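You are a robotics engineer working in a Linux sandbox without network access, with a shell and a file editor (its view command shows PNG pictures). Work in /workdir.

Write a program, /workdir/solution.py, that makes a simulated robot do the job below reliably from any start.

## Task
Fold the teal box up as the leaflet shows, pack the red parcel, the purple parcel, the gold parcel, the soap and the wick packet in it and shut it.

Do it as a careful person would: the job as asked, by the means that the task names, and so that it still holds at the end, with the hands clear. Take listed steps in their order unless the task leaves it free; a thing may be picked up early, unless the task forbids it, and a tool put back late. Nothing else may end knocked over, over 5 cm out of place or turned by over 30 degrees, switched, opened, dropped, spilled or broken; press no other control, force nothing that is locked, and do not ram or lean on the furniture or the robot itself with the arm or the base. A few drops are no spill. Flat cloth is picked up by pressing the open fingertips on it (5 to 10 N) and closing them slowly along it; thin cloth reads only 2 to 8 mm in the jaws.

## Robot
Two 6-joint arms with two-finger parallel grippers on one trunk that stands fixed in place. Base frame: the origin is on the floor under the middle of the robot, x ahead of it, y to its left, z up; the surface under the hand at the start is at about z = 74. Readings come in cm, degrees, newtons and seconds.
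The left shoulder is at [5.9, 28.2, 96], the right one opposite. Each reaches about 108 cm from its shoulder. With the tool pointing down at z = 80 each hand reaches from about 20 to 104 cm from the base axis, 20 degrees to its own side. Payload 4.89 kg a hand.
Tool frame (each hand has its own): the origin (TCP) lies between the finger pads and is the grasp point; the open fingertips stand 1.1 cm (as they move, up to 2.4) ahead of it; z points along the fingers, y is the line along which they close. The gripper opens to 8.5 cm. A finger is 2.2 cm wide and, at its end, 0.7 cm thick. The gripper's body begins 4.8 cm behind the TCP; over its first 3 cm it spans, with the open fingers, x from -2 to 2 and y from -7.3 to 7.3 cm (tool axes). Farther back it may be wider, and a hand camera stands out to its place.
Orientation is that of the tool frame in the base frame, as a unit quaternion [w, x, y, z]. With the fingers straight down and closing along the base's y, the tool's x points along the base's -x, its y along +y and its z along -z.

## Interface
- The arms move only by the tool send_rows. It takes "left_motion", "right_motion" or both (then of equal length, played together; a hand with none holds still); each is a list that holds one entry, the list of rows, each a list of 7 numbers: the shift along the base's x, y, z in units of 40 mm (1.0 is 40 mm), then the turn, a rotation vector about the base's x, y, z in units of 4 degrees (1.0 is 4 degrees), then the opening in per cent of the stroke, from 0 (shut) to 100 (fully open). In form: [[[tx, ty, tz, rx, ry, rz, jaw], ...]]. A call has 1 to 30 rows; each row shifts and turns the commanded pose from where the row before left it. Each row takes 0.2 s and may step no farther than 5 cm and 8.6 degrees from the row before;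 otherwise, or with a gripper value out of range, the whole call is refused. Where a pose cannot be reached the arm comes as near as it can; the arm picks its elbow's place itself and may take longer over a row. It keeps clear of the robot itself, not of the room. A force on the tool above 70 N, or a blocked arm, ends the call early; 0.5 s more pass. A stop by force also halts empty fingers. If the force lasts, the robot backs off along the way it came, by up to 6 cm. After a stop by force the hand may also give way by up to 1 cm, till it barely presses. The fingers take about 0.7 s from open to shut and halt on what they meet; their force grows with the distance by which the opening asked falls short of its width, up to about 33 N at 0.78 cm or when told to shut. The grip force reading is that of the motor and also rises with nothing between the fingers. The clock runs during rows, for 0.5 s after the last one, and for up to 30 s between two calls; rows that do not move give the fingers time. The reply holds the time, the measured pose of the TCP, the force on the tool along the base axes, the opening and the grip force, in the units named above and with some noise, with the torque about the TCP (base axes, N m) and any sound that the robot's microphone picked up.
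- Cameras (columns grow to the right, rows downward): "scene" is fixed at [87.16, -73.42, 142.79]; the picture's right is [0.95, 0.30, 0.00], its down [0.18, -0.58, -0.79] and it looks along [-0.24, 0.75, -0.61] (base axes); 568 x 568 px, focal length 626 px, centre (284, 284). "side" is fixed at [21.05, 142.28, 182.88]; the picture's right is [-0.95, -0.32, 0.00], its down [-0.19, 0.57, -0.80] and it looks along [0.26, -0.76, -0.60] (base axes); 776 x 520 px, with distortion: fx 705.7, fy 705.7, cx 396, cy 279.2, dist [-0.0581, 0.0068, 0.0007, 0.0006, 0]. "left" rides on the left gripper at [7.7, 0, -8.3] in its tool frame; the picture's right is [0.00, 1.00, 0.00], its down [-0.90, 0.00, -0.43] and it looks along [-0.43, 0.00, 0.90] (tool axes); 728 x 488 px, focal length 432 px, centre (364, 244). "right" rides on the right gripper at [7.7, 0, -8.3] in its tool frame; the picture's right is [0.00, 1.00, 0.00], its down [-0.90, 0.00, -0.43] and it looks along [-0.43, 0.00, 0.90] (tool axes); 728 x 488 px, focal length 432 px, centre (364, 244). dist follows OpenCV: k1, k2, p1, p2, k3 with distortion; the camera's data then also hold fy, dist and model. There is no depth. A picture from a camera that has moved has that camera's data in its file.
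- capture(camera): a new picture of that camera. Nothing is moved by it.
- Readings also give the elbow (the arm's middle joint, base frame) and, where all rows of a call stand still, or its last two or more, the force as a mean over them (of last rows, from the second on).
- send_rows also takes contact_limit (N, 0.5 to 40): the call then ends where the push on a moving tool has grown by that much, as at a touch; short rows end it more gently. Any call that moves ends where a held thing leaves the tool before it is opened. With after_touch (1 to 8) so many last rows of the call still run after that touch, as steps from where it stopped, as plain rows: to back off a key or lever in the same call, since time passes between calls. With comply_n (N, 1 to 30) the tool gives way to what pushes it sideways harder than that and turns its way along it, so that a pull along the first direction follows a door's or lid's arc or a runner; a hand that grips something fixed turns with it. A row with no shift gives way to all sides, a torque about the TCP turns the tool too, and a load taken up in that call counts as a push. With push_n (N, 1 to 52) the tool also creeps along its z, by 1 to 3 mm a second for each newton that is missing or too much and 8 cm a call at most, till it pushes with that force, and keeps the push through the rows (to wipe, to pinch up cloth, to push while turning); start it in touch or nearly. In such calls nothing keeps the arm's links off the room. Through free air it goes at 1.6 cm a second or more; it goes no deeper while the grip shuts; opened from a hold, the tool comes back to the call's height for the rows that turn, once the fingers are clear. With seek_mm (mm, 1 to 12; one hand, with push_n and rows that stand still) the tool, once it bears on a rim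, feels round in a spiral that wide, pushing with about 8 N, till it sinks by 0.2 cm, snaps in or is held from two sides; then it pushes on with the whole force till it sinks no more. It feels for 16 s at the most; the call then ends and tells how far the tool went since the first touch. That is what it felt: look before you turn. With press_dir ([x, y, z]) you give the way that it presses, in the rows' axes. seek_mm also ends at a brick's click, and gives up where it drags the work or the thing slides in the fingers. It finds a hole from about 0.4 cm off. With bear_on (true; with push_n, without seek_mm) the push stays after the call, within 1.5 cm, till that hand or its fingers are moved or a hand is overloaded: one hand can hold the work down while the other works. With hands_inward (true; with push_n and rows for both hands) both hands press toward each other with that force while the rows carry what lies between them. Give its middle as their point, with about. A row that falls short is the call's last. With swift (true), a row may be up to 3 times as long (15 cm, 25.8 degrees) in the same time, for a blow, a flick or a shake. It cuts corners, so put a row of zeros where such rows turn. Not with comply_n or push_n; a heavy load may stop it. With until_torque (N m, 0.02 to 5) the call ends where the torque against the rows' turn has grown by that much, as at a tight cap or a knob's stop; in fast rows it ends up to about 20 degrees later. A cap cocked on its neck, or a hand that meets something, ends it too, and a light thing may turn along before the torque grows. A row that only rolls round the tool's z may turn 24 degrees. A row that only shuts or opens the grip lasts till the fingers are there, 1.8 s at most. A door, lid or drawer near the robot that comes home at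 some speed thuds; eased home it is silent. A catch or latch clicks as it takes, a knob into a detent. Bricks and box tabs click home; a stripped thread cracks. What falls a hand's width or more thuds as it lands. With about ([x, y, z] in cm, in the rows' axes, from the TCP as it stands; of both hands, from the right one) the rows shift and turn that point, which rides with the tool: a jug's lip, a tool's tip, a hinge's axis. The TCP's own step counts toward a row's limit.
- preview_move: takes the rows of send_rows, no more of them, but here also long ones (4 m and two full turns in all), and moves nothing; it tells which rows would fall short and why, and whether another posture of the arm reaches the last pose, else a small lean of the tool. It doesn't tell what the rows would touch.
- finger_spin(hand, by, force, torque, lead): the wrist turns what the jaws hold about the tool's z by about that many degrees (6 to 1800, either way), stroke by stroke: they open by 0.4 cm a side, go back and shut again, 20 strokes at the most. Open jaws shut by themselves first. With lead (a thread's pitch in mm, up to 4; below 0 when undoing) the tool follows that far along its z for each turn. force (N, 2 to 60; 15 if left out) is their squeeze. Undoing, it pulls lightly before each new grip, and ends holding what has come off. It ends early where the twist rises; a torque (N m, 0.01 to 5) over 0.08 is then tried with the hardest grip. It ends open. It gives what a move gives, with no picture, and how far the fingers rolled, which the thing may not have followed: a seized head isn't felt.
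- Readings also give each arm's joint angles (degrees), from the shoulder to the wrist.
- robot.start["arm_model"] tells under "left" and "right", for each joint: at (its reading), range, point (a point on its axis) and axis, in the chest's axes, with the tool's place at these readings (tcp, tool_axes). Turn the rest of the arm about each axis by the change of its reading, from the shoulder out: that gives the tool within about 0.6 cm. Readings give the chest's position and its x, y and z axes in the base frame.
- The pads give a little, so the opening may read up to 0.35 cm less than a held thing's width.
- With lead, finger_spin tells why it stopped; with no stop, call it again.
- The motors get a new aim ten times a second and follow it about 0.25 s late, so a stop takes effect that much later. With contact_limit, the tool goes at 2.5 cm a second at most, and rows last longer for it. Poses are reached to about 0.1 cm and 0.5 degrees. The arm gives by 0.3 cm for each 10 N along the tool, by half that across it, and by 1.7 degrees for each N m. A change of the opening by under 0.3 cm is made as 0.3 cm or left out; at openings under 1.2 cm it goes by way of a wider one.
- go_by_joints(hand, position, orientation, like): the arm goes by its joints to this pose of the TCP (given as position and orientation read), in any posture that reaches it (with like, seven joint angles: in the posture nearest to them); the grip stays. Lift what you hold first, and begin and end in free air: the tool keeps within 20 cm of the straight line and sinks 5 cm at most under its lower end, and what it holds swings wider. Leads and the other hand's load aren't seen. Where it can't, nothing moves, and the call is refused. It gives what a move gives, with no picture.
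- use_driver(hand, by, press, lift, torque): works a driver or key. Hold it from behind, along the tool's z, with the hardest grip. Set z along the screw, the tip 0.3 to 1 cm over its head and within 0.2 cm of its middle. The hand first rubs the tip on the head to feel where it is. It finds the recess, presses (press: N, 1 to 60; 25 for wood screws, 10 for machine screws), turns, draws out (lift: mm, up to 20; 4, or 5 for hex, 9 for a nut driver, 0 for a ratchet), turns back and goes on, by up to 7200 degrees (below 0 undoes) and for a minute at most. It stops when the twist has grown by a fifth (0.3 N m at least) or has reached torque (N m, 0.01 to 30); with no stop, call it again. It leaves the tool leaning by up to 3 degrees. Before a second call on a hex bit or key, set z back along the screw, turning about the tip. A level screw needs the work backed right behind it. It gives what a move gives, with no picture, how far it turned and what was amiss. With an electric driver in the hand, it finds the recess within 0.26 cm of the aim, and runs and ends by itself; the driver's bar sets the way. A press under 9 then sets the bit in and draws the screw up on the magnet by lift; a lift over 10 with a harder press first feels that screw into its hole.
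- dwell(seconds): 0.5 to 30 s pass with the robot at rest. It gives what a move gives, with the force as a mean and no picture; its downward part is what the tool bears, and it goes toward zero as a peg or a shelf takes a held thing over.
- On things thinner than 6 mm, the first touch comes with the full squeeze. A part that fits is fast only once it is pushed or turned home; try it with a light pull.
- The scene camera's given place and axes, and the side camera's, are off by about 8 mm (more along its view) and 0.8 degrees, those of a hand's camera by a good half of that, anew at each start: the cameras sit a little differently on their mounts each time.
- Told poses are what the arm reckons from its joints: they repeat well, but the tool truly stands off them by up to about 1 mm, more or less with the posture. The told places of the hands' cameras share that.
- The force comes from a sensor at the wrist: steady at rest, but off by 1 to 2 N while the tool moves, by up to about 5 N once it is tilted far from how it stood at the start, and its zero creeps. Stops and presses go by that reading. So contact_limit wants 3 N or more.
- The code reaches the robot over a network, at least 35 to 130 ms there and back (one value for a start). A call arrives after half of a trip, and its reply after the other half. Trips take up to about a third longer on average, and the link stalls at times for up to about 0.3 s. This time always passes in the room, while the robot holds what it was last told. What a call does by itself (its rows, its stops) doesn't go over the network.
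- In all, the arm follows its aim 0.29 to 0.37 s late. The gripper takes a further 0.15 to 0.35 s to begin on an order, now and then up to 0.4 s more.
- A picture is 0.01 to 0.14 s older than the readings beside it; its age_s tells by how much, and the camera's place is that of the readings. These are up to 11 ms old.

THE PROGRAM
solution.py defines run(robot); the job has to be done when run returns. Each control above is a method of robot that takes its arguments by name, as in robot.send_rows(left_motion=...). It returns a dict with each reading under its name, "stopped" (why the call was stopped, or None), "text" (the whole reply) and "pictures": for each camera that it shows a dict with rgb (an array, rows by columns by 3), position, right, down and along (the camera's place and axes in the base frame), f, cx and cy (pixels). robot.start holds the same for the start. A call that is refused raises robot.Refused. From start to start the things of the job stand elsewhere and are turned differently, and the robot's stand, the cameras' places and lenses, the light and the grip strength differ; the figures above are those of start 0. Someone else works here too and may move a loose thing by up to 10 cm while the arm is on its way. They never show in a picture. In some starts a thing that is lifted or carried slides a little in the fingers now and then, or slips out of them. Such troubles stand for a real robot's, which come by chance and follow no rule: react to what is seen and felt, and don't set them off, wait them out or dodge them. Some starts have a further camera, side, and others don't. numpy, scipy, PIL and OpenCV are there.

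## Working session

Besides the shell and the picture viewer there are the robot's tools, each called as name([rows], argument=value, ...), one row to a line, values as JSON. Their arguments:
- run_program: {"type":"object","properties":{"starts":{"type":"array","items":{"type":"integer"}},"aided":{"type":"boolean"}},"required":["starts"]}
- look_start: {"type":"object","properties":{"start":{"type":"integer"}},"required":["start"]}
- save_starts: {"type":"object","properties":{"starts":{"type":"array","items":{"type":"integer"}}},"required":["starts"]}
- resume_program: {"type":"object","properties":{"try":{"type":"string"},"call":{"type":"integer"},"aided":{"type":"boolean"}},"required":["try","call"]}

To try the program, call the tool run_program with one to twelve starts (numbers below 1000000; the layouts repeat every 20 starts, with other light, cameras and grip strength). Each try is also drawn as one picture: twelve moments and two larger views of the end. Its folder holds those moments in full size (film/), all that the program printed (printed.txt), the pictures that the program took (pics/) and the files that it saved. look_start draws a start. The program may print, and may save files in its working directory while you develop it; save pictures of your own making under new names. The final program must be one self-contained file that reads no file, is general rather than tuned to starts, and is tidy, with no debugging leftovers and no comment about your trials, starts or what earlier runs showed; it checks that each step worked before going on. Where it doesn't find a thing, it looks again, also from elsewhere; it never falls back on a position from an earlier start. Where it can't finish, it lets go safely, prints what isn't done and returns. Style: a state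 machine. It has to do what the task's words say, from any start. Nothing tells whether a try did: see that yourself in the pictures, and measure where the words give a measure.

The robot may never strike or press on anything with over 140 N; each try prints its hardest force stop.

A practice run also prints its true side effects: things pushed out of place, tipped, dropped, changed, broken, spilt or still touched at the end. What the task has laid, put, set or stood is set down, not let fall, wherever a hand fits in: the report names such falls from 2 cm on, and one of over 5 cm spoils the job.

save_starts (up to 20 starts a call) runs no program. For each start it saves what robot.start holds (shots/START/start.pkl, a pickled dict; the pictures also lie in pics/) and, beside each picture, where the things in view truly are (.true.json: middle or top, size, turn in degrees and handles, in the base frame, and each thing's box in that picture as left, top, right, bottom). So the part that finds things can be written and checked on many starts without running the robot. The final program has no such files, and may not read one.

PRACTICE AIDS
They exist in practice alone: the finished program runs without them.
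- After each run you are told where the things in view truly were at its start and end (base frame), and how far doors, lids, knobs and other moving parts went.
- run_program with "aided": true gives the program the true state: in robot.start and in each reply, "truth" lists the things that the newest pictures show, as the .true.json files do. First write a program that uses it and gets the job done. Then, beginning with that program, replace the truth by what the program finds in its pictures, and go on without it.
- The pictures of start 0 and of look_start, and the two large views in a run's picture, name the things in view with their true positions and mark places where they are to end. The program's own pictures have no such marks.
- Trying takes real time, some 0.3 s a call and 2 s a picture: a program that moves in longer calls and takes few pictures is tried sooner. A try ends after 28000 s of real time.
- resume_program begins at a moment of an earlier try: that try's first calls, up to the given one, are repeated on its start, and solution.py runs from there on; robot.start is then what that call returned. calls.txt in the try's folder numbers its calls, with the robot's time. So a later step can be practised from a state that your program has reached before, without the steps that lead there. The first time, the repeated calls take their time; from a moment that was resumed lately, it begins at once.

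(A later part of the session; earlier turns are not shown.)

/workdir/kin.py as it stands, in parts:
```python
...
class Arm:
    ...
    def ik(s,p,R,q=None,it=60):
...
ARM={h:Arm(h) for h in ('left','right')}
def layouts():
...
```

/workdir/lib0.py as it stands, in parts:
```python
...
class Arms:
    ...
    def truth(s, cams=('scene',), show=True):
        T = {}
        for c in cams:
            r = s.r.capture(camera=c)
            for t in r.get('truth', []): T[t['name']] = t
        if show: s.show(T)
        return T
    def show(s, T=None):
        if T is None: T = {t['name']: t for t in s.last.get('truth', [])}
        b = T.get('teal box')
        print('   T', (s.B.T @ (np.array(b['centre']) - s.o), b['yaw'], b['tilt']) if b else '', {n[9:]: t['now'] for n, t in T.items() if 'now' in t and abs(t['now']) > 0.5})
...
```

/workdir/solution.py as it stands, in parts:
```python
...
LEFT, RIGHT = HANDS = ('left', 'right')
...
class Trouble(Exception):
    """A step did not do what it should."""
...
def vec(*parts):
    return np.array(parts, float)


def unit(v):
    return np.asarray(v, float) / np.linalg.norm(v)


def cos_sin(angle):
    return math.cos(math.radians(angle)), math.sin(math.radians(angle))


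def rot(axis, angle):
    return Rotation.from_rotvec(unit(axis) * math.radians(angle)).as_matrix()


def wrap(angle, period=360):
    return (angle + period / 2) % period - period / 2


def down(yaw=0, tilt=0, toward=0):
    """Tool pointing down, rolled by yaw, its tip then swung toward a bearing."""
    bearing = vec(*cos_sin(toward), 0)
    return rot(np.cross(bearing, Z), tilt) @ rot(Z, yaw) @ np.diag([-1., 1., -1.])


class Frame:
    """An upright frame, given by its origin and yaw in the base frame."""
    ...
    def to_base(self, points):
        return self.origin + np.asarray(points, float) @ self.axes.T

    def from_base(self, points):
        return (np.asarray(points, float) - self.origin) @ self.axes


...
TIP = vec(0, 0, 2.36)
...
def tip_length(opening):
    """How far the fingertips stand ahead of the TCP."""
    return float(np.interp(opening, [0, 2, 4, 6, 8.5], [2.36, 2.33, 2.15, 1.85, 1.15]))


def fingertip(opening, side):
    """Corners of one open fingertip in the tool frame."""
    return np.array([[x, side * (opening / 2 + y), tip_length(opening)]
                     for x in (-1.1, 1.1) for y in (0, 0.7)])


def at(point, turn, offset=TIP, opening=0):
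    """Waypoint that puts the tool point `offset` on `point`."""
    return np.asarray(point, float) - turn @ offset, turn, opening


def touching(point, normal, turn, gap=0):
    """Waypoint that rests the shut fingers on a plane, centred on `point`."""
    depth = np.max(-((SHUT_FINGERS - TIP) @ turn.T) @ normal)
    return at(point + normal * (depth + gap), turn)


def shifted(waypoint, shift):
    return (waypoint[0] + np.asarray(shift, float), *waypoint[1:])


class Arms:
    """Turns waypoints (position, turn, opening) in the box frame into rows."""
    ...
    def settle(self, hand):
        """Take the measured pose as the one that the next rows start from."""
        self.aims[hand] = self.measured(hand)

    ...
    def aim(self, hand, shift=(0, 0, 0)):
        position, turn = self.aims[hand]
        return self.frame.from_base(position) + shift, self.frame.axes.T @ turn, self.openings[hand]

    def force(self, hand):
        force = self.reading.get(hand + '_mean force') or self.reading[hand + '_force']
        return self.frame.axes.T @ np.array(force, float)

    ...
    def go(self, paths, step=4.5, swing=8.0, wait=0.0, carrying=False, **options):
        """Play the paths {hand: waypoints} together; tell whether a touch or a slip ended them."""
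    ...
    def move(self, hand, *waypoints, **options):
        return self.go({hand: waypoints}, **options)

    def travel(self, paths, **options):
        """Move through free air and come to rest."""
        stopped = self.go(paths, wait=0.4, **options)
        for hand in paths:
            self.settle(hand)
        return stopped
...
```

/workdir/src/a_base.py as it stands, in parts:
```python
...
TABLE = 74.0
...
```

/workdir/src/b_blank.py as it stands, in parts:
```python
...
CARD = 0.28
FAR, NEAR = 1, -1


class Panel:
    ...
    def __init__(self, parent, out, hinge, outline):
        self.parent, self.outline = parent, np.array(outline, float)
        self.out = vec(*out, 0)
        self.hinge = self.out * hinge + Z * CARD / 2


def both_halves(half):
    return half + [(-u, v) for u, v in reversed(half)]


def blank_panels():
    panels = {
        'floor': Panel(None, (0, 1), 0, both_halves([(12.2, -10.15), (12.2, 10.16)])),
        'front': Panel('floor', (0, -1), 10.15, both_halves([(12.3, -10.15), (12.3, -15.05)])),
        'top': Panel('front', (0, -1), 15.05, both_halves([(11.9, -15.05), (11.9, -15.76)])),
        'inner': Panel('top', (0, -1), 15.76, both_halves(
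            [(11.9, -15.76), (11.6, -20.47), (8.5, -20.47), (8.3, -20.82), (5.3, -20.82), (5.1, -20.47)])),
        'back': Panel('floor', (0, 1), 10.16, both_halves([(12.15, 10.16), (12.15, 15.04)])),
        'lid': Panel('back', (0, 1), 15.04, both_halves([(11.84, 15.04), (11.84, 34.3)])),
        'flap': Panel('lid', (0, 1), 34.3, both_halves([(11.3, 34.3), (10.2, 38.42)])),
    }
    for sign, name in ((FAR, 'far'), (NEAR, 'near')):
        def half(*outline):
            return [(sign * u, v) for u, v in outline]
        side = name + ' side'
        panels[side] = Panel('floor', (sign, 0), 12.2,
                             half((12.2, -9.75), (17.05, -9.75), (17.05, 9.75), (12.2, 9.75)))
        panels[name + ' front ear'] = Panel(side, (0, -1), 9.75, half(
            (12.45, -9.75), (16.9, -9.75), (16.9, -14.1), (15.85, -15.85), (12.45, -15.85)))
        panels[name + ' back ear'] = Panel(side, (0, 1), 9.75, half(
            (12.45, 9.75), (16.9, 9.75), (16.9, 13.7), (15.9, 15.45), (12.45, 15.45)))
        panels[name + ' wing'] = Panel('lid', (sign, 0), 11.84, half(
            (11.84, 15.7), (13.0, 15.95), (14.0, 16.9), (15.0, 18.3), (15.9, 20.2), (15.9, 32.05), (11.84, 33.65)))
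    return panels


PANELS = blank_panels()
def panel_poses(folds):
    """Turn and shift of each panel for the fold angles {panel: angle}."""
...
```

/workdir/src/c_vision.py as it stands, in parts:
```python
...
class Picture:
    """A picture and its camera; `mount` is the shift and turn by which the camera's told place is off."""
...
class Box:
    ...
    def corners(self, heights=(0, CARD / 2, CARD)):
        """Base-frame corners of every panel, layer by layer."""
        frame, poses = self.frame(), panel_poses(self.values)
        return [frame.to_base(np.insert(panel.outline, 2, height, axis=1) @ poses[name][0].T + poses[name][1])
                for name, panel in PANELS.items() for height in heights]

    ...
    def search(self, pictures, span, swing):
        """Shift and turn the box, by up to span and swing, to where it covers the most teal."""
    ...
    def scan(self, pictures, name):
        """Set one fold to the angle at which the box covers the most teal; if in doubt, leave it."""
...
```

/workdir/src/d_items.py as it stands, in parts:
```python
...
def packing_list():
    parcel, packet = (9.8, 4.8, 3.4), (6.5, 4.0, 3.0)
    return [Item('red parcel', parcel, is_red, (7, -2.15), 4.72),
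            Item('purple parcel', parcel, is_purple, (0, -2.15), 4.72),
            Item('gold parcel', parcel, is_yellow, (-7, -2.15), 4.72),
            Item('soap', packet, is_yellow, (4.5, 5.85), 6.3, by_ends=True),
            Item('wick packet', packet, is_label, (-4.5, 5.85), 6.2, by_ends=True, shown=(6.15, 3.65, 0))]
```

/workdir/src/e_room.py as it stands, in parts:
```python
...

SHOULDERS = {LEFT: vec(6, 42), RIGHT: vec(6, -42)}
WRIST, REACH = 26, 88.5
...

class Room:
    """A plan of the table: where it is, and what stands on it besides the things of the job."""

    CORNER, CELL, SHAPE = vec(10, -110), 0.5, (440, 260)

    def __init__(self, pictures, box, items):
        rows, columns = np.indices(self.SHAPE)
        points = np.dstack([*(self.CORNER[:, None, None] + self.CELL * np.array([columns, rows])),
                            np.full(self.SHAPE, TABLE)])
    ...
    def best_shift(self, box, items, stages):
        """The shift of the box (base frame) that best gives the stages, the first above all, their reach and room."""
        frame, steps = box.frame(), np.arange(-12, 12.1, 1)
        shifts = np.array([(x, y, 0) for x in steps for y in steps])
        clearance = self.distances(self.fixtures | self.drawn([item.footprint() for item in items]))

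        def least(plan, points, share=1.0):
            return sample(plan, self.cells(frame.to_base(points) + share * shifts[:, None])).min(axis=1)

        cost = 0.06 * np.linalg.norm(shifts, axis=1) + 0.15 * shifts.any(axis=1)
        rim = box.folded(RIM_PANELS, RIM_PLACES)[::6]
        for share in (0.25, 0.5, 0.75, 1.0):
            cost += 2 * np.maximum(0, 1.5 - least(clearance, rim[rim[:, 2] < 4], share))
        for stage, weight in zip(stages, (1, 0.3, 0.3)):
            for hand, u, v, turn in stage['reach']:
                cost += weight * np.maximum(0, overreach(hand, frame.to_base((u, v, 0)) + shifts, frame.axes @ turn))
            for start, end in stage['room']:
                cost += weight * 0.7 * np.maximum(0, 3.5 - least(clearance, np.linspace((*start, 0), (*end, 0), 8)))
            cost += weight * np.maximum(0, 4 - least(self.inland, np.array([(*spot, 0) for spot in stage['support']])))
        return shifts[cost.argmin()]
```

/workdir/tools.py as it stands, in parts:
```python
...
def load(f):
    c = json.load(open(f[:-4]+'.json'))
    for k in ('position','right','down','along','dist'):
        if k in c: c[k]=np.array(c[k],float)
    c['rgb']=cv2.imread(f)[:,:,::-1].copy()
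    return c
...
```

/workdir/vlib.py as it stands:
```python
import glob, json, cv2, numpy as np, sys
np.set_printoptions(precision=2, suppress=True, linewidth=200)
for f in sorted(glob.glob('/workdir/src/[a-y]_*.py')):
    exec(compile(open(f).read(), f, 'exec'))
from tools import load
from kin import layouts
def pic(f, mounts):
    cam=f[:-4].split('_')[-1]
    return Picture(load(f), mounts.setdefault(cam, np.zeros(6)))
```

```bash
cd /workdir && python3 - <<'E'
s=open('src/e_room.py').read()
a=s.index('SHOULDERS'); b=s.index('class Room')
s=s[:a]+'''SHOULDERS = {LEFT: vec(6, 42, 96), RIGHT: vec(6, -42, 96)}
WRIST, REACH = 26, 89


def overreach(hand, tips, turn):
    """By how much the wrist would lie beyond the arm's easy reach (base frame)."""
    return np.linalg.norm(tips - WRIST * turn[:, 2] - SHOULDERS[hand], axis=-1) - REACH


'''+s[b:]
s=s.replace('''            for hand, u, v, turn in stage['reach']:
                cost += weight * np.maximum(0, overreach(hand, frame.to_base((u, v, 0)) + shifts, frame.axes @ turn))''','''            for hand, spot, turn in stage['reach']:
                cost += weight * np.maximum(0, overreach(hand, frame.to_base(spot) + shifts, frame.axes @ turn))''')
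open('src/e_room.py','w').write(s)
s=open('src/b_blank.py').read()
s=s.replace('''        self.hinge = self.out * hinge + Z * CARD / 2
''','''        self.hinge = self.out * hinge + Z * CARD / 2
        self.length = max(self.outline @ out) - hinge

    def point(self, along, radius):
        """A point of the outer face: its u or v along the hinge, and its distance from the hinge."""
        return self.hinge * (1, 1, 0) + self.out * radius + np.abs(np.cross(self.out, Z)) * along
''').replace("FAR, NEAR = 1, -1\n","SIDES = {'far': 1, 'near': -1}\n").replace("for sign, name in ((FAR, 'far'), (NEAR, 'near')):","for name, sign in SIDES.items():")
open('src/b_blank.py','w').write(s)
E
cat > src/f_paths.py <<'E'


# ------------------------------------------------------ where the fingers touch

FRONT_HINGE = -10.15
LID_LENGTH = 24.25
FRONT_LENGTH = 10.3
STRADDLE = 4.2


def on_panel(name, along, radius, folds, turn, gap=0):
    """Shut fingers on the outer face of a panel."""
    fold, shift = panel_poses(folds)[name]
    return touching(fold @ PANELS[name].point(along, radius) + shift, -fold[:, 2], turn, gap)


def edge_at(hinge, out, length, angle):
    """The lower corner of the free edge of a panel that is raised by that angle."""
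    c, s = cos_sin(angle)
    return hinge + out * (length * c + CARD / 2 * s) + Z * (length * s + CARD / 2 * (1 - c))


def behind_edge(hinge, out, length, angle, turn, gap=0):
    """Shut, upright fingers with their side against a raised panel's edge."""
    edge = edge_at(hinge, out, length, angle)
    return at(edge + out * (1.1 + gap) - Z * min(1.4, edge[2] - 0.2), turn)


def on_ear(side, end, angle):
    """Shut fingers on the outer face of an ear; they rise as it folds, to keep its side wall upright."""
    c, s = cos_sin(angle)
    along, outward = vec(-side * s, end * c, 0), vec(side * c, end * s, 0)
    spot = vec(side * 12.25, end * 9.75, np.interp(angle, [15, 100], [0.9, 2.4])) + along * 4.2
    return at(spot + outward * (1.1 * abs(c) + 1.4 * abs(s) + CARD / 2), down())


def on_inner_wall(u, slope, radius, turn, gap=0):
    """Shut fingers on the inner wall, which leaves the top of the upright front wall at that slope."""
    c, s = cos_sin(slope)
    hinge = vec(u, FRONT_HINGE + np.interp(slope, [-90, 0, 90], [0.7, 0.5, 0]),
                np.interp(slope, [-90, 0, 90], [5.04, 5.2, 5.5]))
    return touching(hinge + vec(0, c, s) * radius, vec(0, -s, c), turn, CARD / 2 + gap)


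def lid_folds(back, lid, wing=0):
    return {'back': back, 'lid': lid, 'near wing': wing}


def straddle_turn(lid):
    """Tool turn that sets one open finger on the half-shut lid and the other beside its far edge."""
    fold, _ = panel_poses(lid_folds(90, lid))['lid']
    along, fingers = fold[:, 1], down(0, 15, -90)[:, 2]
    closing = 3.5 * X + 1.5 * fold[:, 2]
    closing = unit(closing - along * (closing @ fingers) / (along @ fingers))
    return np.column_stack([np.cross(closing, fingers), closing, fingers])


def straddling(back, lid, radius, u, turn, gap=0):
    """Open fingers astride the lid's far edge: one on its outer face, the other's inner side at u."""
    fold, shift = panel_poses(lid_folds(back, lid))['lid']
    hinge, along, outward = fold @ PANELS['lid'].point(0, 0) + shift, fold[:, 1], -fold[:, 2]
    upper, outer = (fingertip(STRADDLE, side * np.sign(turn[0, 1])) @ turn.T for side in (-1, 1))
    position = (hinge + outward * (gap - (upper @ outward).min()) + X * (u - outer[:, 0].min())
                + along * (radius - (upper @ along).mean()))
    return position, turn, STRADDLE
E
cat > src/g_hands.py <<'E'


# ------------------------------------------------------------- what the hands do

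CAMERA = vec(7.7, 0, -8.3)
DOWNWARD = [0, 0, -1]
OVER_WALLS, OVER_LID = 9, 23
OTHER = {LEFT: RIGHT, RIGHT: LEFT}


class Hands:
    """The moves that the steps are made of."""

    def __init__(self, robot):
        self.robot, self.arms = robot, Arms(robot)
        self.mounts = {hand: np.zeros(6) for hand in HANDS}
        self.box = Box(68, 0)
        self.holding = dict.fromkeys(HANDS)

    def picture(self, hand):
        return Picture(self.robot.capture(camera=hand)['pictures'][hand], self.mounts[hand])

    def overreach(self, hand, waypoint):
        position, turn, _ = waypoint
        frame = self.arms.frame
        return overreach(hand, frame.to_base(position + turn @ TIP), frame.axes @ turn)

    def leaning(self, hand, point, turn, offset=TIP, opening=0):
        """Like `at`, with the tool leant toward its shoulder as far as the reach needs."""
        away = (point - self.arms.frame.from_base(SHOULDERS[hand])) * (1, 1, 0)
        for lean in range(0, 41, 4):
            waypoint = at(point, rot(np.cross(away, Z), lean) @ turn, offset, opening)
            if self.overreach(hand, waypoint) < 0:
                break
        return waypoint

    def view(self, hand, camera, turn):
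        """Waypoint with the camera at that place, or as near it as can see the same."""
        sight = CAMERA + Z * camera[2]
        return self.leaning(hand, camera + turn @ (sight - CAMERA), turn, sight)

    def route(self, hand, goal, height=OVER_WALLS):
        """Waypoints that rise till the fingertips are at that height, cross over and come down to the goal."""
        def raised(waypoint):
            position, turn, opening = waypoint
            tip = position + turn @ TIP
            return waypoint if tip[2] >= height else self.leaning(hand, vec(*tip[:2], height), turn, TIP, opening)

        start, end = raised(self.arms.aim(hand)), raised(goal)
        if start[1][:, 0] @ end[1][:, 0] < -0.4:
            middle = (start[0] + end[0]) / 2
            return [start, self.leaning(hand, middle, down(), vec(0, 0, 0), end[2]), end, goal]
        return [start, end, goal]

    def fly(self, goals, height=OVER_WALLS):
        for hand in goals:
            self.release(hand)
        self.arms.travel({hand: self.route(hand, goal, height) for hand, goal in goals.items()})

    def land(self, hand, goal, height=OVER_WALLS, guard=4.0):
        """Fly to the goal, feeling for anything in the way over the last part."""
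        self.fly({hand: shifted(goal, Z * guard)}, height)
        free = self.arms.force(hand)
        if self.arms.move(hand, goal, contact_limit=6):
            raise Trouble('the %s hand met something on its way down' % hand)
        return free

    def park(self, *hands, height=OVER_WALLS):
        spots = {LEFT: vec(-6, 42, 26), RIGHT: vec(-6, -30, 20)}
        self.fly({hand: self.leaning(hand, spots[hand], down()) for hand in hands}, height)

    def press(self, hand, spot, turn, force, **options):
        """Set the shut fingers on a spot and press straight down."""
        free = self.land(hand, touching(spot, Z, turn, 0.5))
        self.arms.move(hand, self.arms.aim(hand), wait=1.2, push_n=force, press_dir=DOWNWARD, **options)
        self.holding[hand] = spot
        push = self.arms.force(hand) - free
        if push[2] < force / 2:
            raise Trouble('the %s hand finds nothing to press on' % hand)
        return push

    def hold(self, hand, spot, turn):
        """Keep the box down on the table with one hand."""
        push = self.press(hand, spot, turn, 30, bear_on=True)
        self.arms.move(hand, self.arms.aim(hand, Arms.GIVE * push * (1, 1, 0)),
                       wait=0.6, push_n=30, press_dir=DOWNWARD, bear_on=True)

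    def drag(self, hand, spot, turn, shift, force):
        """Slide a thing over the table under the fingertips, which creep over it by a fifth of the way."""
        self.press(hand, spot, turn, force)
        self.arms.move(hand, self.arms.aim(hand, 1.2 * shift), step=0.5, push_n=force, press_dir=DOWNWARD)
        self.release(hand)

    def release(self, hand):
        if self.holding[hand] is not None:
            self.holding[hand] = None
            self.arms.travel({hand: [self.arms.aim(hand, Z * 3)]}, step=1.5)

    def pick_up_edge(self, hand, hinge, out, length, turn, along, rise, push):
        """Get a finger under the edge of a flat panel.

        One open finger pushes on the edge and lifts it by friction while the hand rolls, so that the
        other finger stays on the table and can slip under.  Gives that finger's turn, tool point and
        place on the hinge, and the panel's length as felt.
        """
        opening, bias = 2.5, 4
        half = opening / 2 + 0.7
        face, side = -1.1 * np.sign(turn[:, 0] @ out), np.sign(turn[:, 1] @ along)
        lifter, prop = (vec(face, sign * side * half, tip_length(opening)) for sign in (1, -1))
        lifting = rot(np.cross(out, along), bias) @ turn
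        roll = math.degrees(math.asin(rise / (2 * half)))

        def lifter_at(radius, height, share=0):
            return at(hinge + out * radius + along * half + Z * height,
                      rot(np.cross(along, Z), roll * share) @ lifting, lifter, opening)

        self.land(hand, lifter_at(length + 0.8, 0.7))
        self.arms.move(hand, lifter_at(length + 0.8, -0.12), lifter_at(length - push, -0.12), step=0.3, wait=0.4)
        felt = (self.arms.position(hand) + lifting @ lifter - hinge) @ out
        self.arms.move(hand, *(lifter_at(math.sqrt(felt ** 2 - (rise * share) ** 2) - push, rise * share, share)
                               for share in (0.25, 0.5, 0.75, 1)), step=0.3, wait=0.4)
        propping = rot(np.cross(along, Z), roll) @ rot(np.cross(out, along), -bias / 2) @ turn
        under = hinge + out * (math.sqrt(felt ** 2 - rise ** 2) - push) - along * half + Z * 0.05
        self.arms.move(hand, at(under, propping, prop, opening), step=0.3, swing=3, wait=0.4)
        return (propping, prop, opening), hinge - along * half, felt

    def fold_short(self, hand, name, spot, turn, along, top, wait, radius, rise):
        """Raise a short panel from the table and bend it on to `top`, since it springs half way back."""
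        panel, now = PANELS[name], self.box.values[name]
        hinge, out = panel.point(spot, 0), panel.out
        if now < 25:
            (propping, prop, opening), root, felt = self.pick_up_edge(
                hand, hinge, out, panel.length * cos_sin(now)[0], turn, along, rise, 0.4)
            felt /= cos_sin(now)[0]
            path = [at(edge_at(root, out, felt, angle) - Z * 0.9 - out * np.interp(angle, [30, 60], [0.4, 0]),
                       propping, prop, opening) for angle in (15, 20, 25, 30, 35, 40, 50)]
            now = 50
        else:
            now = min(now, 80)
            self.land(hand, behind_edge(hinge, out, panel.length, now, turn, 1.2))
            path = []
        path += [behind_edge(hinge, out, panel.length, angle, turn) for angle in range(30, 91, 10) if angle > now]
        path += [on_panel(name, spot, np.interp(angle, [90, 130], [panel.length - 1.2, radius]), {name: angle}, turn)
                 for angle in [*range(100, round(top), 10), top] if angle > 90]
        self.arms.move(hand, *path, step=0.7, wait=wait)
        back = [on_panel(name, spot, radius + 0.5, {name: angle}, turn) for angle in (140, 120, 100) if angle < top]
        clear = behind_edge(hinge, out, panel.length, 70 if top > 120 else 35, turn)
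        self.arms.travel({hand: [*back, clear, shifted(clear, Z * 4)]}, step=1.2)

    def raise_long(self, hand, hinge, out, length, turn, depth):
        """Raise the far edge of a long run of panels to 50 degrees."""
        (propping, prop, opening), root, felt = self.pick_up_edge(hand, hinge, out, length, turn, X, 0.9, 0.3)
        path = []
        for angle in (4, 6, 8, 11, 14, 17, 20, 25, 30, 35, 40, 50):
            edge = edge_at(root, out, felt - 0.1, angle) - out * np.interp(angle, [15, 30], [0.3, 0])
            lean = rot(np.cross(Z, out), np.interp(angle, [5, 17.5], [0, 25]))
            if edge[2] > depth + 0.2:
                path.append(at(edge, lean @ propping, prop - Z * depth, opening))
        self.arms.move(hand, *path, step=0.8)

    def fold_ear(self, hand, side, end, top, wait):
        """Bend an ear in and on to `top`; tell how hard it pushed back there."""
        free = self.land(hand, on_ear(side, end, -55), guard=5)
        self.arms.move(hand, *(on_ear(side, end, angle) for angle in [*range(-40, top, 15), top]), step=1, wait=wait)
        c, s = cos_sin(top)
        resistance = (self.arms.force(hand) - free) @ vec(side * c, end * s, 0)
        back = [on_ear(side, end, angle) for angle in (130, 110, 90, 70, 55)]
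        self.arms.travel({hand: [*back, shifted(back[-1], Z * 4)]}, step=1.5)
        return resistance
E
cat > src/h_job.py <<'E'


# ---------------------------------------------------------------------- the job

LEFT_PRESS, RIGHT_PRESS, LID_PRESS = down(0, 35, -90), down(90, 15, 90), down(0, 35, 90)
SEATING = down(0, 20, -90)


def mirrored(*lines):
    return [((sign * u0, v0), (sign * u1, v1)) for (u0, v0), (u1, v1) in lines for sign in (1, -1)]


# What each part of the job needs: poses within reach, lines free for the fingers, spots over the table.
FRONT_STAGE = {
    'reach': [(RIGHT, (19, -3.5, 4), down()), (RIGHT, (17.5, -13, 4), down()),
              (LEFT, (0, 1, 0), LEFT_PRESS), (LEFT, (-3.5, -9, 6), SEATING)],
    'room': [*mirrored(((18.8, -6), (18.8, -1)), ((17, -12), (17, -14))), ((0, -22.2), (5, -22.2))],
    'support': [(0, 1), (-3.5, -10)]}
LID_STAGE = {
    'reach': [(LEFT, (17.5, 13, 4), down()), (LEFT, (17.7, 26, 4), down()), (LEFT, (0, 40, 4), down(-90)),
              (RIGHT, (0, 24, 0), LID_PRESS)],
    'room': [*mirrored(((17.6, 23.5), (17.6, 28.5)), ((17, 12), (17, 14))), ((-2.5, 40.2), (2.5, 40.2))],
    'support': [(0, 24), (0, 0)]}
PACKING_STAGE = {
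    'reach': [(RIGHT, (7, -2, 6), down()), (RIGHT, (4.5, 6, 6), down()),
              (LEFT, (-7, -2, 6), down()), (LEFT, (-4.5, 6, 6), down())],
    'room': [((-2.5, 36), (2.5, 36))],
    'support': [(-7, -4), (-7, 6)]}


class Job(Hands):
    """The states of the job: each does one step, checks it, and names the next."""

    def __init__(self, robot):
        super().__init__(robot)
        self.items, self.room = packing_list(), None
        self.waiting = list(self.items)

    # Looking

    def look(self, hand, *folds, height=OVER_WALLS):
        """Find the box anew, from its front with the right hand or from its lid with the left."""
        cameras = {RIGHT: [((0, -19, 28), down(90)), ((-6, -24, 44), down(70))],
                   LEFT: [((0, 42, 30), down(-90)), ((-6, 46, 46), down(-70))]}[hand]
        known, pictures = dict(self.box.values), []
        for camera, turn in cameras:
            self.fly({hand: self.view(hand, vec(*camera[:2], max(camera[2], height + 13)), turn)}, height)
            pictures.append(self.picture(hand))
            for moved in (False, True):
                self.box.values = dict(known)
                if moved:
                    self.box.search(pictures, 14, 36)
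                for name in folds:
                    self.box.scan(pictures, name)
                if self.box.fit(pictures, folds) > 0.7:
                    self.arms.frame = self.box.frame()
                    return [self.box.values[name] for name in folds]
        self.box.values = known
        raise Trouble('the box does not look as it should')

    def spot_item(self, item, pictures, misfit, level=0, within=math.inf):
        """Take the item's place from its best sighting, if that is good enough."""
        sightings = [sighting for picture in pictures for sighting in item.sightings(picture, level)
                     if item.place is None or np.linalg.norm(sighting[1] - item.place) < within]
        best = min(sightings, key=lambda sighting: sighting[0], default=None)
        if best is None or best[0] > misfit:
            return False
        _, item.place, item.yaw = best
        return True

    def look_round(self, items, pictures, height=OVER_WALLS):
        """Look over the table, from one place after another, till all these items are found."""
        missing = [item for item in items if not self.spot_item(item, pictures, 0.2)]
        for u, v, yaw in ((6, 24, 0), (-18, 40, 0), (6, 46, 20), (-18, 14, -20)):
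            if missing:
                self.fly({LEFT: self.view(LEFT, vec(u, v + 14, 42), down(-yaw)),
                          RIGHT: self.view(RIGHT, vec(u, -v + 4, 42), down(yaw))}, height)
                pictures += [self.picture(hand) for hand in HANDS]
                missing = [item for item in missing if not self.spot_item(item, pictures[-2:], 0.2)]
        for item in missing:
            if not self.spot_item(item, pictures, 0.45):
                raise Trouble('the %s is not to be seen' % item.name)

    def take_hold(self, hand, spot, turn, stages):
        """Hold the box down at that spot, after sliding it to where the coming stages have reach and room."""
        if self.holding[hand] is not None and np.allclose(self.holding[hand], spot):
            return
        looking = OTHER[hand]
        self.park(hand)
        self.look(looking)
        for _ in range(3):
            shift = self.room.best_shift(self.box, self.waiting, stages)
            if np.linalg.norm(shift) < 1.2:
                break
            self.drag(hand, vec(0, 5, CARD), {LEFT: LEFT_PRESS, RIGHT: RIGHT_PRESS}[hand],
                      self.arms.frame.axes.T @ shift, 10)
            self.box.values.update(x=self.box.values['x'] + shift[0], y=self.box.values['y'] + shift[1])
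            self.arms.frame = self.box.frame()
            self.look(looking)
        self.hold(hand, spot, turn)

    # States

    def survey(self):
        """Find the blank, the items and the free table, and learn from the blank how the cameras sit."""
        def pictures_from(left, right):
            self.fly({LEFT: self.view(LEFT, *left), RIGHT: self.view(RIGHT, *right)})
            return [self.picture(hand) for hand in HANDS]

        mounts = list(self.mounts.values())
        self.arms.frame = Frame((0, 0, TABLE), 0)
        pictures = pictures_from(*((vec(55, y, 50), down(0, 15, 180)) for y in (22, -22)))
        self.box = Box(68, 0)
        self.box.search(pictures, 36, 60)
        self.box.fit(pictures, (), mounts)
        self.arms.frame = self.box.frame()
        pictures += pictures_from((vec(-2, 48, 45), down(-90, 15, 90)), (vec(-2, -36, 45), down(90, 15, -90)))
        pictures += pictures_from((vec(-16, 30, 30), down()), (vec(-16, -12, 30), down()))
        if self.box.fit(pictures, (), mounts) < 0.8:
            raise Trouble('the flat box is not to be seen')
        self.arms.frame = self.box.frame()
        self.look_round(self.items, pictures)
        self.room = Room(pictures, self.box, self.items)
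        return self.fold_sides

    def hold_front_stage(self):
        self.take_hold(LEFT, vec(0, 1, CARD), LEFT_PRESS, (FRONT_STAGE, LID_STAGE, PACKING_STAGE))

    def fold_sides(self):
        """Both sides must stand by themselves, or the front wall would miss their ears."""
        self.hold_front_stage()
        names, top = [side + ' side' for side in SIDES], 157
        for _ in range(4):
            low = [name for name, angle in zip(names, self.look(RIGHT, *names)) if angle < 79]
            if not low:
                return self.fold_front_ears
            for name in low:
                bent = self.box.values[name] > 60
                self.fold_short(RIGHT, name, -3.5, down(), Y, top + 5 * bent, 11, 2.95, 0.9)
                self.box.values[name] = 87
        raise Trouble('a side does not stay up')

    def fold_front_ears(self):
        self.hold_front_stage()
        for name, side in SIDES.items():
            if self.fold_ear(RIGHT, side, -1, 155, 6) < 1.5:
                raise Trouble('the finger missed the %s front ear' % name)
            self.box.values[name + ' front ear'] = 87
        return self.fold_front_wall

    def fold_front_wall(self):
        """Raise the front wall and roll the inner wall over the ears till its tabs click into the floor."""
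        arms = self.arms
        self.hold_front_stage()
        self.look(RIGHT, 'far side', 'near side')
        self.raise_long(RIGHT, vec(2.5, FRONT_HINGE, 0), -Y, FRONT_LENGTH, down(90), 1.0)
        turn = down(90, 5, 90)
        upright = [at(vec(3, FRONT_HINGE - 10.2 * c - 1.2, 10.2 * s - 1), turn)
                   for c, s in map(cos_sin, (60, 70, 80, 90, 95))]
        arms.move(RIGHT, *upright, step=0.8, wait=0.4)
        arms.move(RIGHT, *(on_inner_wall(3, slope, np.interp(slope, [-10, 65], [3.1, 4.0]), turn)
                           for slope in (70, 60, 45, 30, 15, 0, -10)), step=0.5, wait=0.4)

        self.holding[LEFT] = None
        arms.travel({LEFT: [arms.aim(LEFT, vec(0, 1, 5)), at((-3.5, -1, 10), LEFT_PRESS),
                            on_inner_wall(-3.5, 0, 3.0, LEFT_PRESS, 2)]}, step=2)
        arms.move(LEFT, on_inner_wall(-3.5, -18, 3.0, LEFT_PRESS), step=0.5, wait=0.4)

        def backing(u, radius, gap):
            return on_panel('front', u, radius, {'front': 90}, down(90, 10, 90), gap)

        arms.travel({RIGHT: [arms.aim(RIGHT, vec(0, -0.5, 2.5)), backing(3, 8, 2), backing(-3.5, 3.3, 2)]}, step=1.5)
        arms.move(RIGHT, backing(-3.5, 3.3, 0), step=0.5, wait=0.4)
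        arms.move(LEFT, *(on_inner_wall(-3.5, slope, radius, LEFT_PRESS) for slope, radius in
                          ((-30, 3.5), (-45, 3.9), (-55, 4.2), (-65, 4.3))), step=0.4, wait=0.4)
        arms.clicks = 0
        for v, z, give in ((3.0, 0.85, 0), (2.0, 1.15, 0.6), (1.0, 1.45, 1.0), (0.1, 1.45, 1.4)):
            arms.go({LEFT: [at((-3.5, FRONT_HINGE + v, z), LEFT_PRESS)], RIGHT: [backing(-3.5, 3.3, -give)]},
                    step=0.2, wait=0.4)
        arms.travel({LEFT: [on_inner_wall(-3.5, -90, 3.0, LEFT_PRESS, 3)], RIGHT: [backing(-3.5, 3.3, 3)]}, step=0.4)
        self.box.values.update(front=90, top=90, inner=90)
        return self.seat_front_wall

    def seat_front_wall(self):
        self.look(RIGHT, 'front')
        self.fly({LEFT: at((-3.5, FRONT_HINGE + 1, 7), SEATING), RIGHT: at((-4, -26, 18), down(90))})
        self.arms.move(LEFT, at((-3.5, FRONT_HINGE + 1, 4.4), SEATING), step=0.3, wait=0.6)
        self.arms.travel({LEFT: [at((-3.5, FRONT_HINGE + 1, 8), SEATING)]}, step=2)
        if self.arms.clicks < 2:
            raise Trouble('the tabs have not clicked home')
        return self.fold_back_ears

    def fold_back_ears(self):
        self.take_hold(RIGHT, vec(0, -1, CARD), RIGHT_PRESS, (LID_STAGE, PACKING_STAGE))
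        self.look(LEFT)
        for name, side in SIDES.items():
            if self.fold_ear(LEFT, side, 1, 165, 7) < 1.5:
                raise Trouble('the finger missed the %s back ear' % name)
            self.box.values[name + ' back ear'] = 97
        return self.crease_lid

    def crease_lid(self):
        """Crease flap and wings.  The near wing is left springy: its rub on the side wall keeps the lid shut."""
        if self.holding[RIGHT] is None or self.holding[RIGHT][1] < 20:
            self.look(LEFT)
            self.fly({LEFT: self.view(LEFT, vec(0, 46, 32), down(-90))})
            self.hold(RIGHT, vec(0, 24, CARD), LID_PRESS)
        creases = {'far wing': (26, down(), -Y, 172, 6, 102, 90), 'flap': (0, down(-90), X, 175, 8, 103, 96),
                   'near wing': (26, down(), -Y, 90, 0.4, 47, 30)}
        for _ in range(4):
            angles = dict(zip(creases, self.look(LEFT, *creases)))
            low = [name for name in creases if angles[name] < creases[name][-1]]
            if not low:
                return self.raise_back_wall
            for name in low:
                spot, turn, along, top, wait, rest, _ = creases[name]
                self.fold_short(LEFT, name, spot, turn, along, top, wait, 2.6, 0.8)
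                self.box.values[name] = rest
        raise Trouble('the flap or a wing does not keep its crease')

    def raise_back_wall(self):
        self.take_hold(RIGHT, vec(0, 0, CARD), RIGHT_PRESS, (PACKING_STAGE,))
        self.look(LEFT)
        self.raise_long(LEFT, PANELS['back'].point(0, 0), Y, LID_LENGTH, down(-90), 1.5)
        path = [on_panel('lid', 0, radius, lid_folds(back, 12), down(-90, 10, -90))
                for back, radius in ((50, 17.5), (70, 16.5), (85, 16), (90, 16))]
        self.arms.move(LEFT, *path, step=1.2, wait=3)
        low = on_panel('lid', 0, 17.5, lid_folds(30, 5), down(-90, 10, -90), 1)
        self.arms.travel({LEFT: [*path[::-1], low, shifted(low, vec(0, 4, 4))]}, step=1.5)
        self.box.values['back'] = 37
        self.release(RIGHT)
        self.park(LEFT, height=OVER_LID)
        if self.look(RIGHT, 'back', 'lid', height=OVER_LID)[0] < 20:
            raise Trouble('the back wall has not come up')
        return self.pack

    def pack(self):
        item = self.waiting[0]
        hand = LEFT if self.arms.frame.from_base(item.place)[1] > 8 else RIGHT
        height = OVER_LID if hand == LEFT else OVER_WALLS
        self.park(OTHER[hand], height=OVER_LID if hand == RIGHT else OVER_WALLS)
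        turn = self.grasp(hand, item, height)
        self.carry(hand, item, turn, height)
        self.waiting.pop(0)
        return self.pack if self.waiting else self.shut_lid

    def grip_turn(self, item):
        return down(wrap(item.yaw - self.arms.frame.yaw + 90 * item.by_ends, 180))

    def item_top(self, item):
        return self.arms.frame.from_base(item.place) + Z * item.size[2]

    def grasp(self, hand, item, height):
        """Close in on the item with a look at each stage, since it may have been moved, and take it."""
        arms, opening = self.arms, item.width + 1.7
        distance = 16
        for _ in range(8):
            top, turn = self.item_top(item), self.grip_turn(item)
            self.fly({hand: self.leaning(hand, top, turn, Z * distance, opening)}, height)
            height = 0
            if not self.spot_item(item, [self.picture(hand)], 0.3, within=14):
                if distance > 16:
                    self.look_round([item], [], OVER_LID)
                    height = OVER_LID
                distance = 16 if distance != 16 else 30
                continue
            beyond = self.overreach(hand, at(self.item_top(item), down()))
            if beyond > 1.5:
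                toward = unit((arms.frame.from_base(SHOULDERS[hand]) - top) * (1, 1, 0))
                pressing = self.leaning(hand, self.item_top(item) + Z * 4, down())[1]
                self.drag(hand, self.item_top(item), pressing, toward * (beyond + 2), 5)
                item.place = item.place + arms.frame.axes @ toward * (beyond + 2)
                distance = 16
            elif distance > 4:
                distance = 4 if distance == 16 else 16
            elif np.linalg.norm(self.item_top(item) - top) < 1.0:
                break
        else:
            raise Trouble('the %s is not found at rest' % item.name)

        top, turn = self.item_top(item), self.grip_turn(item)
        gripping = at(top - Z * 1.7, turn, Z * tip_length(item.width), opening)
        arms.travel({hand: [shifted(gripping, Z * 2.6)]})
        if arms.move(hand, gripping, contact_limit=4):
            raise Trouble('the fingers met something beside the %s' % item.name)
        arms.move(hand, (*gripping[:2], item.squeezed), wait=0.8)
        return turn

    def carry(self, hand, item, turn, height):
        """Carry the item to its slot, set it down and see that it lies there."""
        arms, tip = self.arms, Z * tip_length(item.width)
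        start = arms.aim(hand)[0] + turn @ tip
        placing = down(-90 if turn[1, 0] > 0 else 90)
        rest = item.slot + Z * (item.size[2] - 1.7)
        path = [self.leaning(hand, vec(u, v, z), way, tip, item.squeezed) for u, v, z, way in (
            (*start[:2], OVER_WALLS, turn), (min(start[0], 12), start[1], height, turn),
            (*rest[:2], height, placing), (*rest[:2], rest[2] + 4.2, placing))]
        lost = arms.travel({hand: path}, carrying=True)
        if lost or arms.reading[hand + '_grip_force'] < 1:
            raise Trouble('the %s is not in the fingers' % item.name)
        arms.move(hand, at(rest - Z * 0.4, placing, tip, item.squeezed), contact_limit=4, carrying=True)
        arms.move(hand, (*arms.aim(hand)[:2], item.width + 0.8), wait=0.6)
        arms.travel({hand: [arms.aim(hand, Z * 5), self.leaning(hand, item.slot, placing, Z * 20, item.width + 0.8)]})
        item.place = arms.frame.to_base(item.slot)
        if not self.spot_item(item, [self.picture(hand)], 0.3, CARD, within=1.5):
            raise Trouble('the %s does not lie in its place' % item.name)

    def shut_lid(self):
        """The left hand brings the lid down by its far edge while the right one tucks the springy wing in."""
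        arms = self.arms
        self.park(LEFT, height=OVER_LID)
        self.look(RIGHT, 'back', 'lid', height=OVER_LID)
        turn = straddle_turn(28)
        behind = straddling(25, 0, 18, 13.2, turn, 1.5)
        self.fly({LEFT: shifted(behind, vec(0, 4, 4)), RIGHT: at((-22, -8, 22), down(0, 50, 0))}, OVER_LID)
        arms.move(LEFT, behind, *(straddling(back, lid, radius, 13.2, turn) for back, lid, radius in (
            (35, 0, 17), (50, 8, 16.5), (70, 12, 16), (85, 15, 14.5), (90, 20, 14), (90, 28, 14))), step=1.2)
        arms.move(LEFT, straddling(90, 28, 14, 11.98, turn), step=0.5, wait=0.4)

        def on_wing(lid, wing):
            return on_panel('near wing', 29.5, 3.0, lid_folds(90, lid, wing), down(0, 50, 0))

        arms.travel({RIGHT: [shifted(on_wing(28, 10), vec(-6, 0, 4)), on_wing(28, 10)]}, step=3)
        arms.move(RIGHT, *(on_wing(28, wing) for wing in (25, 40, 55, 70, 85, 95, 108)), step=0.5, wait=0.4)
        for lid in (36, 44, 52):
            arms.go({LEFT: [straddling(90, lid, 13.5, 11.98, straddle_turn(lid))], RIGHT: [on_wing(lid, 108)]},
                    step=0.5, wait=0.4)
        arms.travel({RIGHT: [arms.aim(RIGHT, vec(-3, 0, 0)), arms.aim(RIGHT, vec(-11, -15, 6))]}, step=2)

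        def on_lid(u, lid, gap=0):
            return on_panel('lid', u, 14, lid_folds(90, lid), down(-90, 10, -90), gap)

        arms.move(LEFT, straddling(90, 53, 13.5, 13, straddle_turn(52)), straddling(90, 55, 14, 12.5, on_lid(0, 0)[1]),
                  on_lid(5, 58), on_lid(0, 60), step=0.7)
        arms.move(LEFT, *(on_lid(0, lid) for lid in (70, 80, 85, 92)), step=0.5, wait=5)
        arms.travel({LEFT: [on_lid(0, 90, 3)]}, step=0.5)
        self.box.values.update({'back': 90, 'lid': 90, 'near wing': 90})
        self.park(LEFT, height=OVER_LID)
        lid, = self.look(RIGHT, 'lid', height=OVER_LID)
        if lid < 86:
            raise Trouble('the lid does not stay shut')
        return None

    def let_go(self):
        for hand in HANDS:
            self.arms.settle(hand)
            self.holding[hand] = None
        self.arms.travel({hand: [self.arms.aim(hand, Z * 6)] for hand in HANDS}, step=1.5)
E
cat > src/z_run.py <<'E'


def run(robot):
    job = Job(robot)
    state, failures = job.survey, 0
    while state:
        try:
            state, failures = state(), 0
        except (Trouble, robot.Refused) as trouble:
            failures += 1
            job.let_go()
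            if failures == 3:
                print('Not done, from "%s" on: %s' % (state.__name__, trouble))
                return
E
cat > build.sh <<'E'
#!/bin/bash
# build.sh            -> final solution
# build.sh dev [opts] -> with practice logging; extra python from tmp/opts.py
cd /workdir
cat src/[a-z]_*.py > solution.py
if [ "$1" = dev ]; then cat dev.py tmp/opts.py >> solution.py; fi
python3 -m py_compile solution.py && wc -l solution.py
E
chmod +x build.sh; cat runs/033_start22/calls.txt | head -5; grep -n "Refused" -r runs/00[1-3]*/solution.py | head -3
```

```text
1 2.3 s send_rows
2 2.3 s capture
3 2.4 s capture
4 2.4 s capture
5 6.1 s send_rows
```

```bash
cd /workdir && cat > dev.py <<'E'


# ===== practice only
import pickle, base64, zlib, traceback
np.set_printoptions(precision=2, suppress=True, linewidth=200)
STOP_AT, SNAP, VERBOSE = None, None, False
TRUE_NAME = {'far side': 'right side', 'near side': 'left side', 'far wing': 'right lid wing', 'near wing': 'left lid wing',
             'flap': 'lid flap', 'lid': 'lid', 'back': 'back wall', 'front': 'front wall', 'top': 'wall top', 'inner': 'inner wall',
             'far front ear': 'right front ear', 'near front ear': 'left front ear', 'far back ear': 'right back ear', 'near back ear': 'left back ear'}
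class Proxy:
    def __init__(s, r):
        s.r, s.start, s.Refused, s.n, s.truth, s.t = r, r.start, r.Refused, 0, {}, 0
    def __getattr__(s, name):
        def call(**kw):
            s.n += 1
            out = getattr(s.r, name)(**kw)
            s.t = out.get('time_s', s.t)
            if 'truth' in out and name == 'capture': s.truth = {t['name']: t for t in out['truth']}
            if name != 'capture':
                extra = [l for l in out['text'].split('\n') if not l.startswith(('left_', 'right_', 'chest', 'time_s', 'stops so far', 'left joints', 'right joints'))]
                if out['stopped'] and 'held thing' not in out['stopped'] or extra and not out['stopped']:
                    print(f'    #{s.n}', str(out['stopped'] or extra)[:170])
                if VERBOSE: print(f'      #{s.n}', *[f"{h[0]} {JOB.arms.frame.from_base(out[h+'_position'])} F{JOB.arms.frame.axes.T@out[h+'_force']} w{out[h+'_grip_width']}" for h in HANDS if h+'_motion' in kw])
            return out
        return call
def true_folds(job):
    T = job.robot.truth
    sh = lambda n: ''.join(w[0] for w in n.split()[:-1]) + n.split()[-1]
    return ' '.join(f"{sh(n)}={T['teal box '+m]['now']:.0f}" for n, m in TRUE_NAME.items() if 'teal box '+m in T and abs(T['teal box '+m]['now']) > 0.7)
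def logged(cls, name, show):
    plain = getattr(cls, name)
    def wrapper(self, *a, **k):
        out = plain(self, *a, **k)
        show(self, out, *a, **k)
        return out
    wrapper.__name__ = name
    setattr(cls, name, wrapper)
def show_look(job, out, hand, *folds, **k):
    b = job.robot.truth.get('teal box'); v = job.box.values
    err = f"err{job.arms.frame.from_base(b['centre'])[:2]} {wrap(b['yaw']-v['yaw']):.1f} t{b['tilt']}" if b else ''
    print(f"  look#{job.robot.n} {hand[0]} {v['x']:.1f} {v['y']:.1f} {v['yaw']:.1f} q{Box.last:.2f}", np.round(out) if folds else '', err, true_folds(job))
def show_spot(job, out, item, pictures, misfit, level=0, **k):
    t = job.robot.truth.get(item.name)
    if len(pictures) == 1: print(f"  spot#{job.robot.n} {item.name[:4]} {out}", job.arms.frame.from_base(item.place)[:2], round(wrap(item.yaw-job.arms.frame.yaw,180)), f"err{(t['centre']-item.place)[:2]} {wrap(t['yaw']-item.yaw,180):.0f} z{t['centre'][2]}" if t else '')
logged(Job, 'look', show_look)
logged(Job, 'spot_item', show_spot)
logged(Box, 'fit', lambda s, out, *a, **k: setattr(Box, 'last', out) or (out > 0.7 or print(f'    fit {out:.2f}')))
logged(Job, 'drag', lambda s, out, hand, spot, turn, shift, f: print('  drag', hand, shift))
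logged(Job, 'fold_ear', lambda s, out, *a: print(f'  ear {out:.1f}'))
logged(Job, 'pick_up_edge', lambda s, out, hand, hinge, o, length, *a: print(f'  edge {out[2]-length:.2f}'))
logged(Job, 'press', lambda s, out, *a, **k: print('  press', a[0], out))
logged(Job, 'grasp', lambda s, out, hand, *a: print('  grip', s.arms.reading[hand+'_grip_width'], s.arms.reading[hand+'_grip_force']))
KEEP = ('mounts', 'box', 'holding', 'items', 'waiting', 'room')
def run(robot):
    global JOB
    robot = Proxy(robot)
    job = JOB = Job(robot)
    state, failures = job.survey, 0
    if SNAP:
        d = pickle.loads(zlib.decompress(base64.b64decode(SNAP)))
        job.box.values, job.mounts, job.holding, robot.n = d['box'], d['mounts'], d['holding'], d['n']
        for item, (place, yaw) in zip(job.items, d['items']): item.place, item.yaw = place, yaw
        job.waiting = [i for i in job.items if i.name in d['waiting']]
        job.room = Room.__new__(Room); job.room.__dict__.update(d['room'])
        job.arms.frame = job.box.frame(); job.arms.aims, job.arms.openings, job.arms.clicks = d['aims'], d['openings'], d['clicks']
        state = getattr(job, d['state'])
    while state and state.__name__ != STOP_AT:
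        print(f'== {state.__name__} #{robot.n} t{robot.t:.0f}')
        if job.room:
            d = dict(box=job.box.values, mounts=job.mounts, holding=job.holding, n=robot.n, items=[(i.place, i.yaw) for i in job.items], waiting=[i.name for i in job.waiting],
                     room=job.room.__dict__, aims=job.arms.aims, openings=job.arms.openings, clicks=job.arms.clicks, state=state.__name__)
            open(f'snap_{robot.n}.txt', 'w').write(base64.b64encode(zlib.compress(pickle.dumps(d))).decode())
        try:
            state, failures = state(), 0
        except (Trouble, robot.Refused) as trouble:
            print(f'!! #{robot.n}', trouble)
            failures += 1
            robot.capture(camera='scene'); print('   ', true_folds(job))
            if failures >= MAX_FAIL:
                print('Not done, from "%s" on: %s' % (state.__name__, trouble))
                break
            job.let_go()
    robot.capture(camera='scene'); print(f'END t{robot.t:.0f}', true_folds(job))
    print('.\n'*12)
MAX_FAIL = 3
E
cat > fake.py <<'E'
"""offline: perfect perception, IK along all rows"""
import sys,pickle; sys.path.insert(0,'/workdir')
from vlib import *
from kin import ARM
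L=layouts()
class Fake:
    class Refused(Exception): pass
    def __init__(s,n):
        s.start=pickle.load(open(f'/workdir/shots/{n}/start.pkl','rb')); s.t=0; s.tag=''; s.bad={}; s.calls=0
        s.p={};s.R={};s.q={}
        for h in HANDS:
            s.p[h]=np.array(s.start[h+'_position']); w,x,y,z=s.start[h+'_orientation']; s.R[h]=Rotation.from_quat([x,y,z,w]).as_matrix(); s.q[h]=ARM[h].ik(s.p[h],s.R[h])[0]
    def send_rows(s,**k):
        s.calls+=1; out={'stopped':None,'text':'heard: click, click'}
        n=max(len(k[h+'_motion'][0]) for h in HANDS if h+'_motion' in k); s.t+=0.2*n+0.6
        for i in range(n):
            for h in HANDS:
                if h+'_motion' not in k: continue
                r=np.array(k[h+'_motion'][0][i]); assert np.linalg.norm(r[:3])<=1.25 and np.linalg.norm(r[3:6])<=2.15
                s.p[h]=s.p[h]+4*r[:3]; s.R[h]=Rotation.from_rotvec(4*r[3:6],degrees=True).as_matrix()@s.R[h]
                if np.abs(r[:6]).max()>1e-6:
                    s.q[h],e=ARM[h].ik(s.p[h],s.R[h],s.q[h],it=25)
                    if e>0.1: s.bad[s.tag,h]=max(s.bad.get((s.tag,h),(0,))[0],round(e,1)),s.calls
        for h in HANDS:
            x,y,z,w=Rotation.from_matrix(s.R[h]).as_quat()
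            out.update({h+'_position':list(s.p[h]),h+'_orientation':[w,x,y,z],h+'_force':[0,0,k.get('push_n',0)],h+'_grip_force':5,h+'_grip_width':0})
        return out
def go(n):
    T=L[n]; b=T['teal box']; r=Fake(n); job=Job(r); log=[]
    job.picture=lambda h:None
    def search(self,p,span,sw): self.values.update(x=b['centre'][0],y=b['centre'][1],yaw=b['yaw'])
    Box.search=search; Box.fit=lambda *a:1; Box.scan=lambda *a:None
    def spot(item,*a,**k):
        if item.place is None: item.place=vec(*T[item.name]['centre'][:2],74); item.yaw=T[item.name]['yaw']
        return True
    job.spot_item=spot
    def init(self,p,box,items):
        rows,cols=np.indices(self.SHAPE); x=10+cols*.5; y=-110+rows*.5
        self.inland=np.maximum(0,x-(b['centre'][0]-22))
        self.fixtures=(x>max(c[:,0].max() for c in box.corners())+(2 if n in (2,5,11,12,15) else 4))&(abs(y-b['centre'][1]-12)<24)
    Room.__init__=init
    fe=job.fold_ear; job.fold_ear=lambda *a:fe(*a)*0+5
    dr=job.drag; job.drag=lambda *a:(log.append(f"{r.tag}:{(job.arms.frame.axes@a[3])[:2].round(0)}"),dr(*a))
    state=job.survey; ts=[]
    while state: r.tag=state.__name__; state=state(); ts.append(round(r.t))
    print(n,round(r.t),r.calls,*log,'BAD' if r.bad else '',r.bad or '')
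    return ts
if __name__=='__main__':
    for n in map(int,sys.argv[1:]) if sys.argv[1:] else range(20): ts=go(n)
    print(ts)
E
echo > tmp/opts.py; ./build.sh dev; (python3 fake.py 0 1 2 3 4 5 6 7 8 9 > tmp/f1.txt 2>&1 & python3 fake.py 10 11 12 13 14 15 16 17 18 19 > tmp/f2.txt 2>&1; wait); cat tmp/f1.txt tmp/f2.txt
```

```text
1271 solution.py
0 573 208 fold_sides:[-5. -1.]  
1 568 202  
2 600 220 fold_sides:[-12.  -1.] fold_sides:[-2. -1.] raise_back_wall:[4. 2.] BAD {('shut_lid', 'left'): (np.float64(20.8), 215)}
3 572 208 fold_sides:[-4. -1.] BAD {('shut_lid', 'right'): (np.float64(13.4), 208)}
4 574 208 fold_sides:[-4.  2.] BAD {('shut_lid', 'right'): (np.float64(3.3), 208)}
5 580 208 fold_sides:[-10.   6.]  
6 578 208 fold_sides:[-1.  2.] BAD {('shut_lid', 'right'): (np.float64(12.0), 208)}
7 575 208 fold_sides:[-3.  2.] BAD {('shut_lid', 'right'): (np.float64(12.2), 202)}
8 575 208 fold_sides:[-1. -2.]  
9 566 202  
[10, 90, 130, 180, 189, 250, 342, 396, 414, 436, 457, 478, 500, 566]
10 590 214 fold_sides:[-7. -3.] pack:[-6. -1.]  
11 576 208 fold_sides:[-5. -1.]  
12 576 208 fold_sides:[-5.  2.]  
13 574 208 fold_sides:[-1.  2.]  
14 567 202 BAD {('shut_lid', 'right'): (np.float64(5.5), 202)}
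15 583 209 fold_back_ears:[-10. -10.] BAD {('shut_lid', 'right'): (np.float64(14.9), 209)}
16 575 208 fold_sides:[-1.  2.] BAD {('shut_lid', 'right'): (np.float64(12.6), 208)}
17 576 208 fold_sides:[-1.  1.]  
18 568 202 BAD {('shut_lid', 'right'): (np.float64(2.1), 196)}
19 561 202  
[11, 91, 131, 181, 190, 251, 343, 397, 415, 432, 454, 474, 496, 561]
```

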